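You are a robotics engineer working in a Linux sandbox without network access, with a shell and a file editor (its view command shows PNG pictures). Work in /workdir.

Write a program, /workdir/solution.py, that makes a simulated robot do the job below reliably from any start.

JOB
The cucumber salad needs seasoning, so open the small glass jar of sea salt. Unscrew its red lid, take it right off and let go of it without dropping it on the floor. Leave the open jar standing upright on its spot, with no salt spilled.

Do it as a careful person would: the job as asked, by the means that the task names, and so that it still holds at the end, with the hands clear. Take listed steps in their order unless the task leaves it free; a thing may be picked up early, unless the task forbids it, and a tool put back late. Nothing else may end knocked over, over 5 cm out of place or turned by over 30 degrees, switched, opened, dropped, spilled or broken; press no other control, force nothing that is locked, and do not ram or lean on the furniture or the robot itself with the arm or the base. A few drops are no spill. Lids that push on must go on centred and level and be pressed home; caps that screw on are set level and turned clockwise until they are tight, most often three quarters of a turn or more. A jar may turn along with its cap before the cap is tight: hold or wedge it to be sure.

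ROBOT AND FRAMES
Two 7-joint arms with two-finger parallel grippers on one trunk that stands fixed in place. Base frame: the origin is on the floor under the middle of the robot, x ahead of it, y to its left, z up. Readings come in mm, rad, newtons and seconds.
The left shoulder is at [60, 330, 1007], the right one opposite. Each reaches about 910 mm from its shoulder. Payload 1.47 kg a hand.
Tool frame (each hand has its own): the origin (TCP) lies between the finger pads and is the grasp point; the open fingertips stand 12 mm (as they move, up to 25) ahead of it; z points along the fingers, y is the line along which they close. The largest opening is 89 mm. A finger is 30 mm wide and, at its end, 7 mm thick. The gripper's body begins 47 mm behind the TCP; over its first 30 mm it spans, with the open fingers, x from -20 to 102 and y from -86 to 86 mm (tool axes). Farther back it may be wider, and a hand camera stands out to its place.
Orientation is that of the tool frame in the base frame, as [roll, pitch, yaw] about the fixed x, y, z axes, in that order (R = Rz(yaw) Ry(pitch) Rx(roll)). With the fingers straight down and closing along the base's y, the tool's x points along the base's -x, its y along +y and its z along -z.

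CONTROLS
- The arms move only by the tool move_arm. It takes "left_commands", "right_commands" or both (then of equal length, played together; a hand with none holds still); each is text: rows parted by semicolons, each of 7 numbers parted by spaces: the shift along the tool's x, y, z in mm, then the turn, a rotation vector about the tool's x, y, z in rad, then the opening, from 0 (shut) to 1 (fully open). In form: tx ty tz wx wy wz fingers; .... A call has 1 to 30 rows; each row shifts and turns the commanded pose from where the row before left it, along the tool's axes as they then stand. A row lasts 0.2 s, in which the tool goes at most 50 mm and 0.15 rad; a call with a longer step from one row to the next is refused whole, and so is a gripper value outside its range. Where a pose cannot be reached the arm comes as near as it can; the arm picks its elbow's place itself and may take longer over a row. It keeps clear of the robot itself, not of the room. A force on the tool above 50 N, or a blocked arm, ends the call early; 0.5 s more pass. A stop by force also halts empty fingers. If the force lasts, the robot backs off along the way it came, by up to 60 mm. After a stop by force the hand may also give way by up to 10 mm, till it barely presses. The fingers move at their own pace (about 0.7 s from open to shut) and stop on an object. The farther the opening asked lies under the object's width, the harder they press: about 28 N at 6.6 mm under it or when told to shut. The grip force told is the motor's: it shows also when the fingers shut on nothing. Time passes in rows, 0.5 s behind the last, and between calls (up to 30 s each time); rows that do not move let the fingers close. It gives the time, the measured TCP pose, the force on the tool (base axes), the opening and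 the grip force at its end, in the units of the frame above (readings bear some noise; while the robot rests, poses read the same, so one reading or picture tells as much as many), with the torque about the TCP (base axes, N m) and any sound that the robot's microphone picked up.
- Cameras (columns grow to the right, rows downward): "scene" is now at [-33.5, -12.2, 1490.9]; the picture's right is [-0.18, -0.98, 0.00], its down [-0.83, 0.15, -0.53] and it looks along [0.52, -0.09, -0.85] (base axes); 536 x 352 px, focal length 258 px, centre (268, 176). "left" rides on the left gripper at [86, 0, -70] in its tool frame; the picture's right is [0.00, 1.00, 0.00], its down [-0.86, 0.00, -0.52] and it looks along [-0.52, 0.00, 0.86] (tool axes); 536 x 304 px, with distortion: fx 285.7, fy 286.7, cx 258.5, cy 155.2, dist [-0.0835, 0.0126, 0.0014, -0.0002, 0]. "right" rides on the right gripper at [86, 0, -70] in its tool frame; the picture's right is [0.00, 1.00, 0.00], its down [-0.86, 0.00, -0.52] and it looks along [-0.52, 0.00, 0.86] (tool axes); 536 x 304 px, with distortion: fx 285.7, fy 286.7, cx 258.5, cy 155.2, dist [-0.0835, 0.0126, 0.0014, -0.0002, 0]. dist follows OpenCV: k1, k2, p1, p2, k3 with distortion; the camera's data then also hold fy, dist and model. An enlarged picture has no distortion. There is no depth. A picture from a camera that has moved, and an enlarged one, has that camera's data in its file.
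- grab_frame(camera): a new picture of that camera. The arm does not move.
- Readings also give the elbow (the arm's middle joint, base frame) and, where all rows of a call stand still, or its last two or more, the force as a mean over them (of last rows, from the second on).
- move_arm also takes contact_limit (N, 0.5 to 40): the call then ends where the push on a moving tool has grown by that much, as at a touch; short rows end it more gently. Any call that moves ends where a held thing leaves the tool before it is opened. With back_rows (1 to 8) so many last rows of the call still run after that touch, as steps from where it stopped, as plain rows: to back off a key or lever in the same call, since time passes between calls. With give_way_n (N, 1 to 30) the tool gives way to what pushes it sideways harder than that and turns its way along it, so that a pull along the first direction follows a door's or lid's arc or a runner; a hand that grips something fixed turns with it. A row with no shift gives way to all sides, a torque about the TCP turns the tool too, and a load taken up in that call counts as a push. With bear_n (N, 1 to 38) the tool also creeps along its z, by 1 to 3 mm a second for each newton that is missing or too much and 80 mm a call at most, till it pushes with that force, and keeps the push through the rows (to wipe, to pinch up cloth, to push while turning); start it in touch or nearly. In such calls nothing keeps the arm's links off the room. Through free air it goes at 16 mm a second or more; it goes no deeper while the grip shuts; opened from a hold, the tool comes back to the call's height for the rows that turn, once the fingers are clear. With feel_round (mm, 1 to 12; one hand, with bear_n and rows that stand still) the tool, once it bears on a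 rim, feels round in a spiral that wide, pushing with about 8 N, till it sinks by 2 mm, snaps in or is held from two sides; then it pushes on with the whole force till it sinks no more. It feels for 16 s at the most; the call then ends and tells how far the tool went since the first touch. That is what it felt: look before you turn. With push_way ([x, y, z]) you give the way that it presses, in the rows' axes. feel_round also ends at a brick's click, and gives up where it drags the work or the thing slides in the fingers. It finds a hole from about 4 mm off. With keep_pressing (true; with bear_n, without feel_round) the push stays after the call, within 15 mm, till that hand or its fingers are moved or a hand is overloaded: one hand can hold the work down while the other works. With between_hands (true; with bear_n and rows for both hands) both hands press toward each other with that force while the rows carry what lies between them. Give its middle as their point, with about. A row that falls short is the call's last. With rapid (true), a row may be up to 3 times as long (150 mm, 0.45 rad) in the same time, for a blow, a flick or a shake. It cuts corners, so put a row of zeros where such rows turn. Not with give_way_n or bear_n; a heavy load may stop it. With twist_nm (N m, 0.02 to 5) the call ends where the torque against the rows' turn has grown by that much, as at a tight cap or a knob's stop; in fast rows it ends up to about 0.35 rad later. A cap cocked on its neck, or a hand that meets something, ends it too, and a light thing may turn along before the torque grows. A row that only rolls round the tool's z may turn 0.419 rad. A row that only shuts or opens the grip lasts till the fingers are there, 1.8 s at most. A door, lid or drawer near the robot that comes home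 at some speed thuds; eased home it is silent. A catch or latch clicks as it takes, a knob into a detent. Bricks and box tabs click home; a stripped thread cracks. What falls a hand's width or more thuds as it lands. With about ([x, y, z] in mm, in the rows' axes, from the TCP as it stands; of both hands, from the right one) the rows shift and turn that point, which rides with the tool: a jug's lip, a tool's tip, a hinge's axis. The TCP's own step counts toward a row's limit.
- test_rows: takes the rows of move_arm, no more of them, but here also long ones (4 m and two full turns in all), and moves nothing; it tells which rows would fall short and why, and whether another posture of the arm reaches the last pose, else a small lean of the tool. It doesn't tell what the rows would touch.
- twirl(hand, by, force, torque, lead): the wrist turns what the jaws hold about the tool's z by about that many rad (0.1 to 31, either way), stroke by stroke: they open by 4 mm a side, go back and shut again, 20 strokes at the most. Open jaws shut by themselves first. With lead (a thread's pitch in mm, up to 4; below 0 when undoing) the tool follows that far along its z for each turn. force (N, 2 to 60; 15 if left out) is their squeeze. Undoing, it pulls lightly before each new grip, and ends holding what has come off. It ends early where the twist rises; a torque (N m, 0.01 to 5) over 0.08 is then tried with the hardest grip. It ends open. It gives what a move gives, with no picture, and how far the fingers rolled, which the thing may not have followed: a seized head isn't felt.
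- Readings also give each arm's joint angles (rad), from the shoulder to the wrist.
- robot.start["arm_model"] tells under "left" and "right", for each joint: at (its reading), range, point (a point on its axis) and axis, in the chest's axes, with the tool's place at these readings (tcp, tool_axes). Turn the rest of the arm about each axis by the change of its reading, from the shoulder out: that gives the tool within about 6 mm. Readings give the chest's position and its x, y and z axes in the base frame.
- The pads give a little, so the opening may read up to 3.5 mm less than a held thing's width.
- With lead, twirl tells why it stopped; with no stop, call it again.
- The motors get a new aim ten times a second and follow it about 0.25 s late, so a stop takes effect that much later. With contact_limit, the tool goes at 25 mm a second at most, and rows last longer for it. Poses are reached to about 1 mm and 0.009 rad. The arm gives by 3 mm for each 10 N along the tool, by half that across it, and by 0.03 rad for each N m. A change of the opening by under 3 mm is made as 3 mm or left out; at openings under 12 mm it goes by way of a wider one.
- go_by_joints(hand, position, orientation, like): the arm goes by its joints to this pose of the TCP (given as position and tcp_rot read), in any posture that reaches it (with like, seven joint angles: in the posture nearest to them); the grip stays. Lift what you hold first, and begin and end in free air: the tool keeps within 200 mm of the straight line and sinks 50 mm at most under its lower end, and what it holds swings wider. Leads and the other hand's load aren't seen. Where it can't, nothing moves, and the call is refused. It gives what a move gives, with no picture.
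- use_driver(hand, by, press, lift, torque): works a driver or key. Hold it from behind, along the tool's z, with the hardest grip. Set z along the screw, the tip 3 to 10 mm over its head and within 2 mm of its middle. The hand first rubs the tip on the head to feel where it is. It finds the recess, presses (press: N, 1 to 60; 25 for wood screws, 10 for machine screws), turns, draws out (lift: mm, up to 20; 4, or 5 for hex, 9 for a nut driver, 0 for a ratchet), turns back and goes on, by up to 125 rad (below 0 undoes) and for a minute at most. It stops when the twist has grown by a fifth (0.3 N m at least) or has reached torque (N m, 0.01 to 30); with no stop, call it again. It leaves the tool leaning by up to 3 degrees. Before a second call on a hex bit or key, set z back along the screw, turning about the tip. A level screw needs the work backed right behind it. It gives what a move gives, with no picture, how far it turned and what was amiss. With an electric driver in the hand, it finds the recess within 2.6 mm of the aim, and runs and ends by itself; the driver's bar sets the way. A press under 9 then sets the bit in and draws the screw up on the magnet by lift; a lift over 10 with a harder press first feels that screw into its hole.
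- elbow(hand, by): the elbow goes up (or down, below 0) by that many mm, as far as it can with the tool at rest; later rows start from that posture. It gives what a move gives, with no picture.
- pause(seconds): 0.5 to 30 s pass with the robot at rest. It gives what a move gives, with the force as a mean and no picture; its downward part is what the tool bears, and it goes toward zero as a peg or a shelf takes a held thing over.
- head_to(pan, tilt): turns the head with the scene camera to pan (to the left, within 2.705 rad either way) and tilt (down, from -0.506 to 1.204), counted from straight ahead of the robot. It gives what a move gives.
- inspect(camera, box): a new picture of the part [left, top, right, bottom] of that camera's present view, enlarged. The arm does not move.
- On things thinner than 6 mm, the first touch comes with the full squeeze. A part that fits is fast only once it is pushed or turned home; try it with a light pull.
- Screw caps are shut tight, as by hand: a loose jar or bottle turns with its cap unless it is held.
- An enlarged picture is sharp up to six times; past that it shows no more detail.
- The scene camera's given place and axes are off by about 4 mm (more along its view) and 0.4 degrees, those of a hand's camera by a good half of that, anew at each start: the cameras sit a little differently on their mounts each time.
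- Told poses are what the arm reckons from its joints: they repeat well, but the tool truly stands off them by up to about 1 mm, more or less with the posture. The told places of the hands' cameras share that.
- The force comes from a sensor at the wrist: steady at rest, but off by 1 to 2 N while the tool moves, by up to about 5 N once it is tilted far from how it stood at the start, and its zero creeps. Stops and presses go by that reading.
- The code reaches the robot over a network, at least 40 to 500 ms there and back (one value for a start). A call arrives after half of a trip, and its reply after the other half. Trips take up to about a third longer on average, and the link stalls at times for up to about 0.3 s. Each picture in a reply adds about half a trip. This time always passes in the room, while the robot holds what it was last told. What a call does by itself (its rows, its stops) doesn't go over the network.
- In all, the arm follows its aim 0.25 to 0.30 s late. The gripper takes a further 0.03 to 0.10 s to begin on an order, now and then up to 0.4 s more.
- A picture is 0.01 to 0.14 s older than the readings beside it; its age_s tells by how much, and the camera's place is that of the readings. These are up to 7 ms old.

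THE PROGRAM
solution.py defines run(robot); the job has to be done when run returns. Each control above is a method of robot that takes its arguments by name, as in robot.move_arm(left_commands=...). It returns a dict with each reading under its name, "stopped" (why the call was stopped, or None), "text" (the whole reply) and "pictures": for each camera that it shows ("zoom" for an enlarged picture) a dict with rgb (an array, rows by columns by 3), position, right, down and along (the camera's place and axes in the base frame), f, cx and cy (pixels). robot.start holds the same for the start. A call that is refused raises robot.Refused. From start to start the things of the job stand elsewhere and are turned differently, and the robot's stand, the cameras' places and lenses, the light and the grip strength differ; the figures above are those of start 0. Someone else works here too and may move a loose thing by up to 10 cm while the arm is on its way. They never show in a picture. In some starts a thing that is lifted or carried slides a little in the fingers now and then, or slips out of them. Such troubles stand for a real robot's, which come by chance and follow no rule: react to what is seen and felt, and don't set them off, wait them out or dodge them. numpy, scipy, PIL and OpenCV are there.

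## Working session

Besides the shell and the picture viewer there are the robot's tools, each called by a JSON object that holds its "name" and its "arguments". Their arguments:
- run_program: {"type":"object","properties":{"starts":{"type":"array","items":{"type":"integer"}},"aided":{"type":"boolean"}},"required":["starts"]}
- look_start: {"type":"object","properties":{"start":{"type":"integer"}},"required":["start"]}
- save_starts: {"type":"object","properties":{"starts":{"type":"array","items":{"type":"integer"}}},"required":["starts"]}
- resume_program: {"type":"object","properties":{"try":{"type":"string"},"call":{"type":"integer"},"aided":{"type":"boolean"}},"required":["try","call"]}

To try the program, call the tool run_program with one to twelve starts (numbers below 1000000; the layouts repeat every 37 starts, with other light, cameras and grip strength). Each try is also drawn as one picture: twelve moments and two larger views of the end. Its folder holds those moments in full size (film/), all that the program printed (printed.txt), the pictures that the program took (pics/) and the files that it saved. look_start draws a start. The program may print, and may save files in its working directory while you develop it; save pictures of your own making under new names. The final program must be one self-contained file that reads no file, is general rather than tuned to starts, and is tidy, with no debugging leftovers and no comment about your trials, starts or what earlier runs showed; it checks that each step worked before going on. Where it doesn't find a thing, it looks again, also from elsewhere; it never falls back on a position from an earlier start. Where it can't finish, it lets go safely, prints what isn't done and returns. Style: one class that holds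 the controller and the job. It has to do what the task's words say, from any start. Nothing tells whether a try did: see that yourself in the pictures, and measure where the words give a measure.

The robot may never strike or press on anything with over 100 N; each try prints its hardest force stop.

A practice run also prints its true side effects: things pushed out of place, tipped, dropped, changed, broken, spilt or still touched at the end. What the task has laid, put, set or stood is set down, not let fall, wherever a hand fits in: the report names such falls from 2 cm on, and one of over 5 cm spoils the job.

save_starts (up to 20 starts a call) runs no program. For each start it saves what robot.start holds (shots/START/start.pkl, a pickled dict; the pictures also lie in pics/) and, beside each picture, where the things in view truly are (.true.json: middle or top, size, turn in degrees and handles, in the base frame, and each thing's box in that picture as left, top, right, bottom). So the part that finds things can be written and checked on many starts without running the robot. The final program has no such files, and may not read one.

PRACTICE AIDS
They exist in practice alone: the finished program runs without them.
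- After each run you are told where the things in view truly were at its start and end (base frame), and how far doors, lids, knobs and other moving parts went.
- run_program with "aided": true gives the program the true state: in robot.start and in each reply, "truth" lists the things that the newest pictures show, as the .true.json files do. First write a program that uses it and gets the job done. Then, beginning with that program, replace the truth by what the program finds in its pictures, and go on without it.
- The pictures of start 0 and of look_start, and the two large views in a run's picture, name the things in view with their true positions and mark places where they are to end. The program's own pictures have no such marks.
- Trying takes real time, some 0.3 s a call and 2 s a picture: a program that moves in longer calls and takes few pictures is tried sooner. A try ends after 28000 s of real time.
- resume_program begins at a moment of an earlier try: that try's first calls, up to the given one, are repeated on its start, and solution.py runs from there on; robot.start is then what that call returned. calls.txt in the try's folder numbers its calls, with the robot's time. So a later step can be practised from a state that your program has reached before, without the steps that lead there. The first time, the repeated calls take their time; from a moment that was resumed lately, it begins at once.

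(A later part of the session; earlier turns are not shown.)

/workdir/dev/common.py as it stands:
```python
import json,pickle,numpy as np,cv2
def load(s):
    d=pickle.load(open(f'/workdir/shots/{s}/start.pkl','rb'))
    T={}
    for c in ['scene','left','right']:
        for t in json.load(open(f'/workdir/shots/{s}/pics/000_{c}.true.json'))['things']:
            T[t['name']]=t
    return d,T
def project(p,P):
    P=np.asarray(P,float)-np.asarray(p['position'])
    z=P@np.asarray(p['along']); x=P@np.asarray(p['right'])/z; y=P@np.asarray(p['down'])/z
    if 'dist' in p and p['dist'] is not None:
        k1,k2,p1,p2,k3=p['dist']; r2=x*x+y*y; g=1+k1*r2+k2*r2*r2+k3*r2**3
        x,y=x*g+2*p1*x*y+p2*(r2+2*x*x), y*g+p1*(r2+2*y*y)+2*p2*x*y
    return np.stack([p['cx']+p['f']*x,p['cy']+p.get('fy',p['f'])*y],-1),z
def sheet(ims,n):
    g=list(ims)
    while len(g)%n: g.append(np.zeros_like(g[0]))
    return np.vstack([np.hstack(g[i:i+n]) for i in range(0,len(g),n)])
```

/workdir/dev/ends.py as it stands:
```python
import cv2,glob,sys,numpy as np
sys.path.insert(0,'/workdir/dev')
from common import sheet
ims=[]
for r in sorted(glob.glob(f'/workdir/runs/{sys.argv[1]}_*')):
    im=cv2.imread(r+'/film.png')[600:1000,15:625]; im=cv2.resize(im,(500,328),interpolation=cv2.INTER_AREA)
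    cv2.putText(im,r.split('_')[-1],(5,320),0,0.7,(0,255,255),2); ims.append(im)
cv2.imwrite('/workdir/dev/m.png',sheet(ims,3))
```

View /workdir/dev/m13.png

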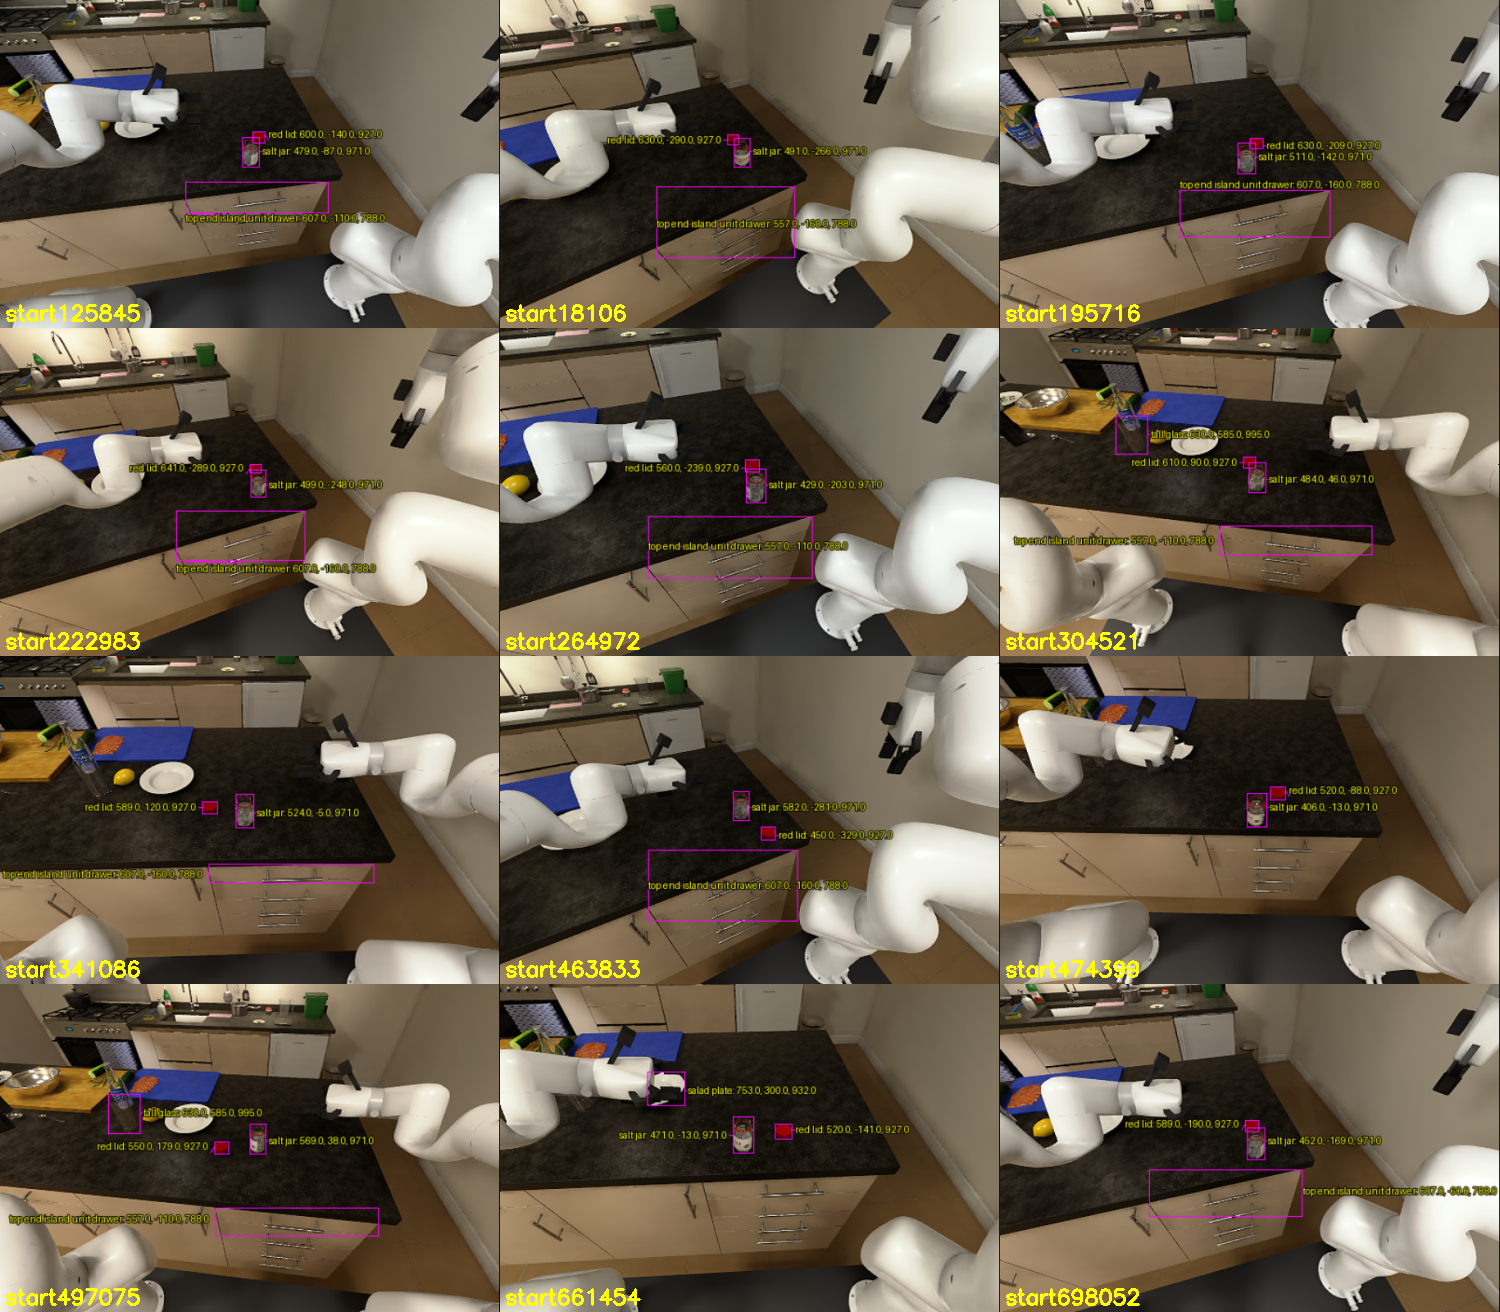

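View /workdir/dev/m14.png

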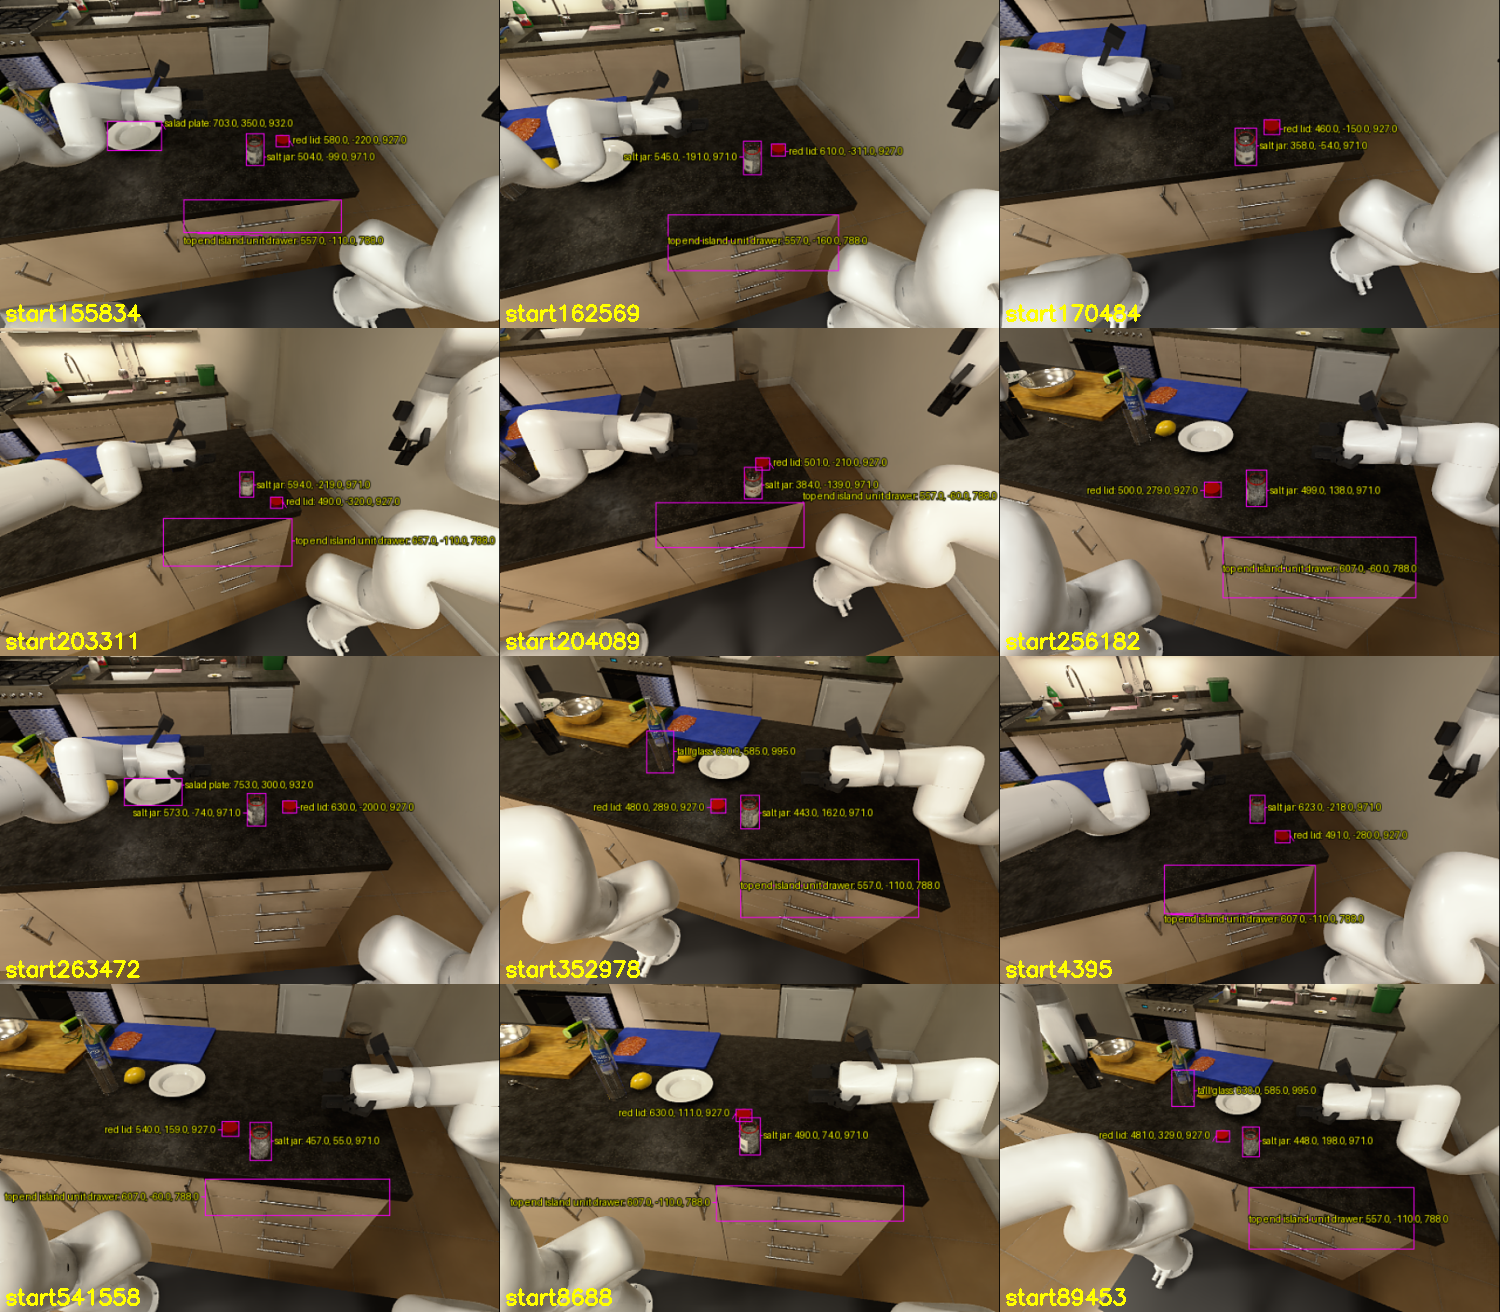

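{"name": "run_program", "arguments": {"starts": [740036,777036,814002,851003,888004,925006,962012,999018,703019,666025,629022,592000]}}

```text
start 740036: the program ran to its end; ended at 97 s after 57 calls; force stops 0; side effects: none; picture: runs/015_start740036/film.png
truly, at the start (base frame, mm): salt jar middle [453.0, 32.0, 971.0], turned -103.0 degrees; red lid middle [453.0, 32.0, 1019.0], turned -103.0 degrees
truly, at the end (base frame, mm): salt jar middle [453.0, 32.0, 971.0], turned -103.0 degrees; red lid middle [571.0, 100.0, 927.0], turned 143.0 degrees; top end island unit drawer middle [607.0, -110.0, 788.0], slid to 0.0 (shut 0.0, open 475.0)
truly, parts that move: top end island unit drawer slides from 0 (shut) to 475 (open) mm: 0 at the start, 0 to 0 on the way, 0 at the end; second end island unit drawer slides from 0 (shut) to 475 (open) mm: 0 at the start, 0 to 0 on the way, 0 at the end
The jar stands open on its spot and its lid lies on the worktop.

start 777036: the program ran to its end; ended at 96 s after 58 calls; force stops 0; side effects: none; picture: runs/015_start777036/film.png
truly, at the start (base frame, mm): salt jar middle [453.0, 32.0, 971.0], turned -103.0 degrees; red lid middle [453.0, 32.0, 1019.0], turned -103.0 degrees
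truly, at the end (base frame, mm): salt jar middle [452.0, 32.0, 971.0], turned -103.0 degrees; red lid middle [571.0, 90.0, 927.0], turned 142.0 degrees; top end island unit drawer middle [607.0, -110.0, 788.0], slid to 0.0 (shut 0.0, open 475.0)
truly, parts that move: top end island unit drawer slides from 0 (shut) to 475 (open) mm: 0 at the start, 0 to 0 on the way, 0 at the end; second end island unit drawer slides from 0 (shut) to 475 (open) mm: 0 at the start, 0 to 0 on the way, 0 at the end
The jar stands open on its spot and its lid lies on the worktop.

start 814002: the program ran to its end; ended at 109 s after 70 calls; force stops 0; side effects: none; picture: runs/015_start814002/film.png
truly, at the start (base frame, mm): salt jar middle [649.0, -105.0, 971.0], turned 131.0 degrees; red lid middle [649.0, -105.0, 1019.0], turned 131.0 degrees
truly, at the end (base frame, mm): salt jar middle [648.0, -106.0, 971.0], turned 129.0 degrees; red lid middle [500.0, -208.0, 927.0], turned 14.0 degrees; top end island unit drawer middle [607.0, -60.0, 788.0], slid to 0.0 (shut 0.0, open 475.0)
truly, parts that move: top end island unit drawer slides from 0 (shut) to 475 (open) mm: 0 at the start, 0 to 0 on the way, 0 at the end; second end island unit drawer slides from 0 (shut) to 475 (open) mm: 0 at the start, 0 to 0 on the way, 0 at the end
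The jar stands open on its spot and its lid lies on the worktop.

start 851003: the program ran to its end; ended at 123 s after 70 calls; force stops 0; side effects: none; picture: runs/015_start851003/film.png
truly, at the start (base frame, mm): salt jar middle [791.0, -12.0, 971.0], turned 177.0 degrees
truly, at the end (base frame, mm): salt jar middle [791.0, -12.0, 971.0], turned 178.0 degrees; top end island unit drawer middle [607.0, -160.0, 788.0], slid to 0.0 (shut 0.0, open 475.0)
truly, parts that move: top end island unit drawer slides from 0 (shut) to 475 (open) mm: 0 at the start, 0 to 0 on the way, 0 at the end; second end island unit drawer slides from 0 (shut) to 475 (open) mm: 0 at the start, 0 to 0 on the way, 0 at the end
The jar stands open on its spot and its lid lies on the worktop.

start 888004: the program ran to its end; ended at 108 s after 71 calls; force stops 0; side effects: none; picture: runs/015_start888004/film.png
truly, at the start (base frame, mm): salt jar middle [821.0, -65.0, 971.0], turned 77.0 degrees
truly, at the end (base frame, mm): salt jar middle [824.0, -64.0, 971.0], turned 80.0 degrees; salad plate middle [803.0, 350.0, 932.0], turned -90.0 degrees; top end island unit drawer middle [657.0, -110.0, 788.0], slid to 0.0 (shut 0.0, open 475.0); red lid middle [540.0, -251.0, 927.0], turned -35.0 degrees
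truly, parts that move: top end island unit drawer slides from 0 (shut) to 475 (open) mm: 0 at the start, 0 to 0 on the way, 0 at the end; second end island unit drawer slides from 0 (shut) to 475 (open) mm: 0 at the start, 0 to 0 on the way, 0 at the end
The jar stands open on its spot and its lid lies on the worktop.

start 925006: the program ran to its end; ended at 84 s after 57 calls; force stops 0; side effects: none; picture: runs/015_start925006/film.png
truly, at the start (base frame, mm): salt jar middle [537.0, 425.0, 971.0], turned -111.0 degrees; red lid middle [537.0, 425.0, 1019.0], turned -111.0 degrees; top end island unit drawer middle [507.0, 422.0, 788.0], slid to 0.0 (shut 0.0, open 475.0)
truly, at the end (base frame, mm): salt jar middle [533.0, 427.0, 971.0], turned -110.0 degrees; red lid middle [429.0, 502.0, 927.0], turned 135.0 degrees; top end island unit drawer middle [507.0, 422.0, 788.0], slid to 0.0 (shut 0.0, open 475.0); salad plate middle [285.0, 851.0, 932.0], turned -45.0 degrees
truly, parts that move: top end island unit drawer slides from 0 (shut) to 475 (open) mm: 0 at the start, 0 to 0 on the way, 0 at the end; second end island unit drawer slides from 0 (shut) to 475 (open) mm: 0 at the start, 0 to 0 on the way, 0 at the end
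The jar stands open on its spot and its lid lies on the worktop.

start 962012: the program ran to its end; ended at 111 s after 70 calls; force stops 0; side effects: none; picture: runs/015_start962012/film.png
truly, at the start (base frame, mm): salt jar middle [780.0, 93.0, 971.0], turned 66.0 degrees
truly, at the end (base frame, mm): salt jar middle [779.0, 95.0, 971.0], turned 70.0 degrees; top end island unit drawer middle [657.0, -110.0, 788.0], slid to 0.0 (shut 0.0, open 475.0); red lid middle [581.0, 270.0, 927.0], turned -46.0 degrees
truly, parts that move: top end island unit drawer slides from 0 (shut) to 475 (open) mm: 0 at the start, 0 to 0 on the way, 0 at the end; second end island unit drawer slides from 0 (shut) to 475 (open) mm: 0 at the start, 0 to 0 on the way, 0 at the end
The jar stands open on its spot and its lid lies on the worktop.

start 999018: the program ran to its end; ended at 112 s after 72 calls; force stops 0; side effects: none; picture: runs/015_start999018/film.png
truly, at the start (base frame, mm): salt jar middle [632.0, 64.0, 971.0], turned -3.0 degrees; red lid middle [632.0, 64.0, 1019.0], turned -3.0 degrees; top end island unit drawer middle [557.0, -60.0, 788.0], slid to 0.0 (shut 0.0, open 475.0)
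truly, at the end (base frame, mm): salt jar middle [632.0, 64.0, 971.0], turned -3.0 degrees; red lid middle [490.0, 179.0, 927.0], turned -118.0 degrees; top end island unit drawer middle [557.0, -60.0, 788.0], slid to 0.0 (shut 0.0, open 475.0)
truly, parts that move: top end island unit drawer slides from 0 (shut) to 475 (open) mm: 0 at the start, 0 to 0 on the way, 0 at the end; second end island unit drawer slides from 0 (shut) to 475 (open) mm: 0 at the start, 0 to 0 on the way, 0 at the end
The jar stands open on its spot and its lid lies on the worktop.

start 703019: the program ran to its end; ended at 104 s after 71 calls; force stops 0; side effects: none; picture: runs/015_start703019/film.png
truly, at the start (base frame, mm): salt jar middle [666.0, 130.0, 971.0], turned 141.0 degrees; red lid middle [666.0, 130.0, 1019.0], turned 141.0 degrees
truly, at the end (base frame, mm): salt jar middle [666.0, 130.0, 971.0], turned 141.0 degrees; red lid middle [541.0, 250.0, 927.0], turned 26.0 degrees; top end island unit drawer middle [607.0, -110.0, 788.0], slid to 0.0 (shut 0.0, open 475.0)
truly, parts that move: top end island unit drawer slides from 0 (shut) to 475 (open) mm: 0 at the start, 0 to 0 on the way, 0 at the end; second end island unit drawer slides from 0 (shut) to 475 (open) mm: 0 at the start, 0 to 0 on the way, 0 at the end
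The jar stands open on its spot and its lid lies on the worktop.

start 666025: the program ran to its end; ended at 90 s after 62 calls; force stops 0; side effects: none; picture: runs/015_start666025/film.png
truly, at the start (base frame, mm): salt jar middle [358.0, -54.0, 971.0], turned -176.0 degrees; red lid middle [358.0, -54.0, 1019.0], turned -176.0 degrees
truly, at the end (base frame, mm): salt jar middle [359.0, -54.0, 971.0], turned -174.0 degrees; red lid middle [489.0, -102.0, 927.0], turned 65.0 degrees
truly, parts that move: top end island unit drawer slides from 0 (shut) to 475 (open) mm: 0 at the start, 0 to 0 on the way, 0 at the end; second end island unit drawer slides from 0 (shut) to 475 (open) mm: 0 at the start, 0 to 0 on the way, 0 at the end
The jar stands open on its spot and its lid lies on the worktop.

start 629022: the program ran to its end; ended at 100 s after 63 calls; force stops 0; side effects: none; picture: runs/015_start629022/film.png
truly, at the start (base frame, mm): salt jar middle [406.0, -13.0, 971.0], turned -174.0 degrees; red lid middle [406.0, -13.0, 1019.0], turned -174.0 degrees
truly, at the end (base frame, mm): salt jar middle [409.0, -13.0, 971.0], turned -172.0 degrees; red lid middle [521.0, -91.0, 927.0], turned 106.0 degrees
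truly, parts that move: top end island unit drawer slides from 0 (shut) to 475 (open) mm: 0 at the start, 0 to 0 on the way, 0 at the end; second end island unit drawer slides from 0 (shut) to 475 (open) mm: 0 at the start, 0 to 0 on the way, 0 at the end
The jar stands open on its spot and its lid lies on the worktop.

start 592000: the program ran to its end; ended at 106 s after 63 calls; force stops 0; side effects: none; picture: runs/015_start592000/film.png
truly, at the start (base frame, mm): salt jar middle [376.0, -111.0, 971.0], turned 155.0 degrees; red lid middle [376.0, -111.0, 1019.0], turned 155.0 degrees
truly, at the end (base frame, mm): salt jar middle [379.0, -112.0, 971.0], turned 158.0 degrees; red lid middle [470.0, -211.0, 927.0], turned 80.0 degrees; top end island unit drawer middle [557.0, -60.0, 788.0], slid to 0.0 (shut 0.0, open 475.0)
truly, parts that move: top end island unit drawer slides from 0 (shut) to 475 (open) mm: 0 at the start, 0 to 0 on the way, 0 at the end; second end island unit drawer slides from 0 (shut) to 475 (open) mm: 0 at the start, 0 to 0 on the way, 0 at the end
The jar stands open on its spot and its lid lies on the worktop.
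```

```bash
cd /workdir && cmp solution.py dev/sol.py && cmp solution.py runs/012_start311912/solution.py && echo same; grep -nE "truth|open\(|savez|imwrite|pickle|json" solution.py; grep -c "^class " solution.py; python dev/ends.py 015
```

```text
same
1
```

View /workdir/dev/m.png

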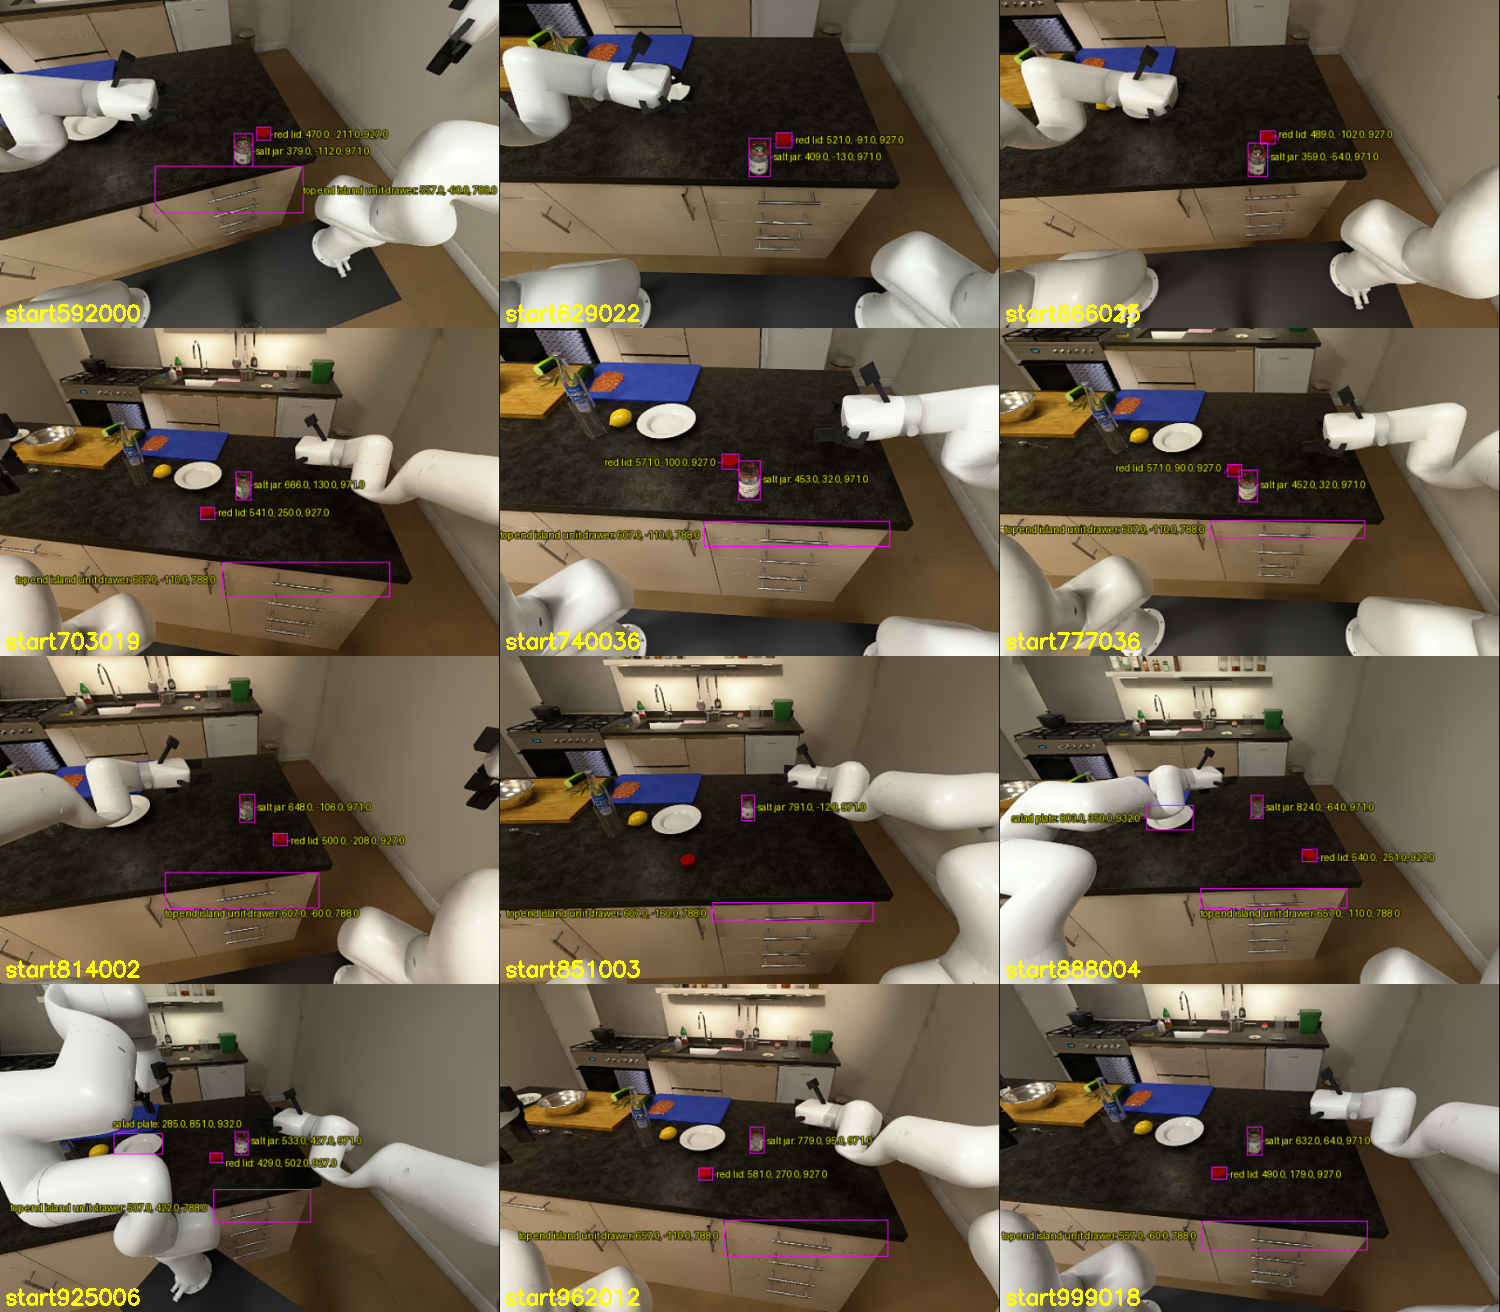

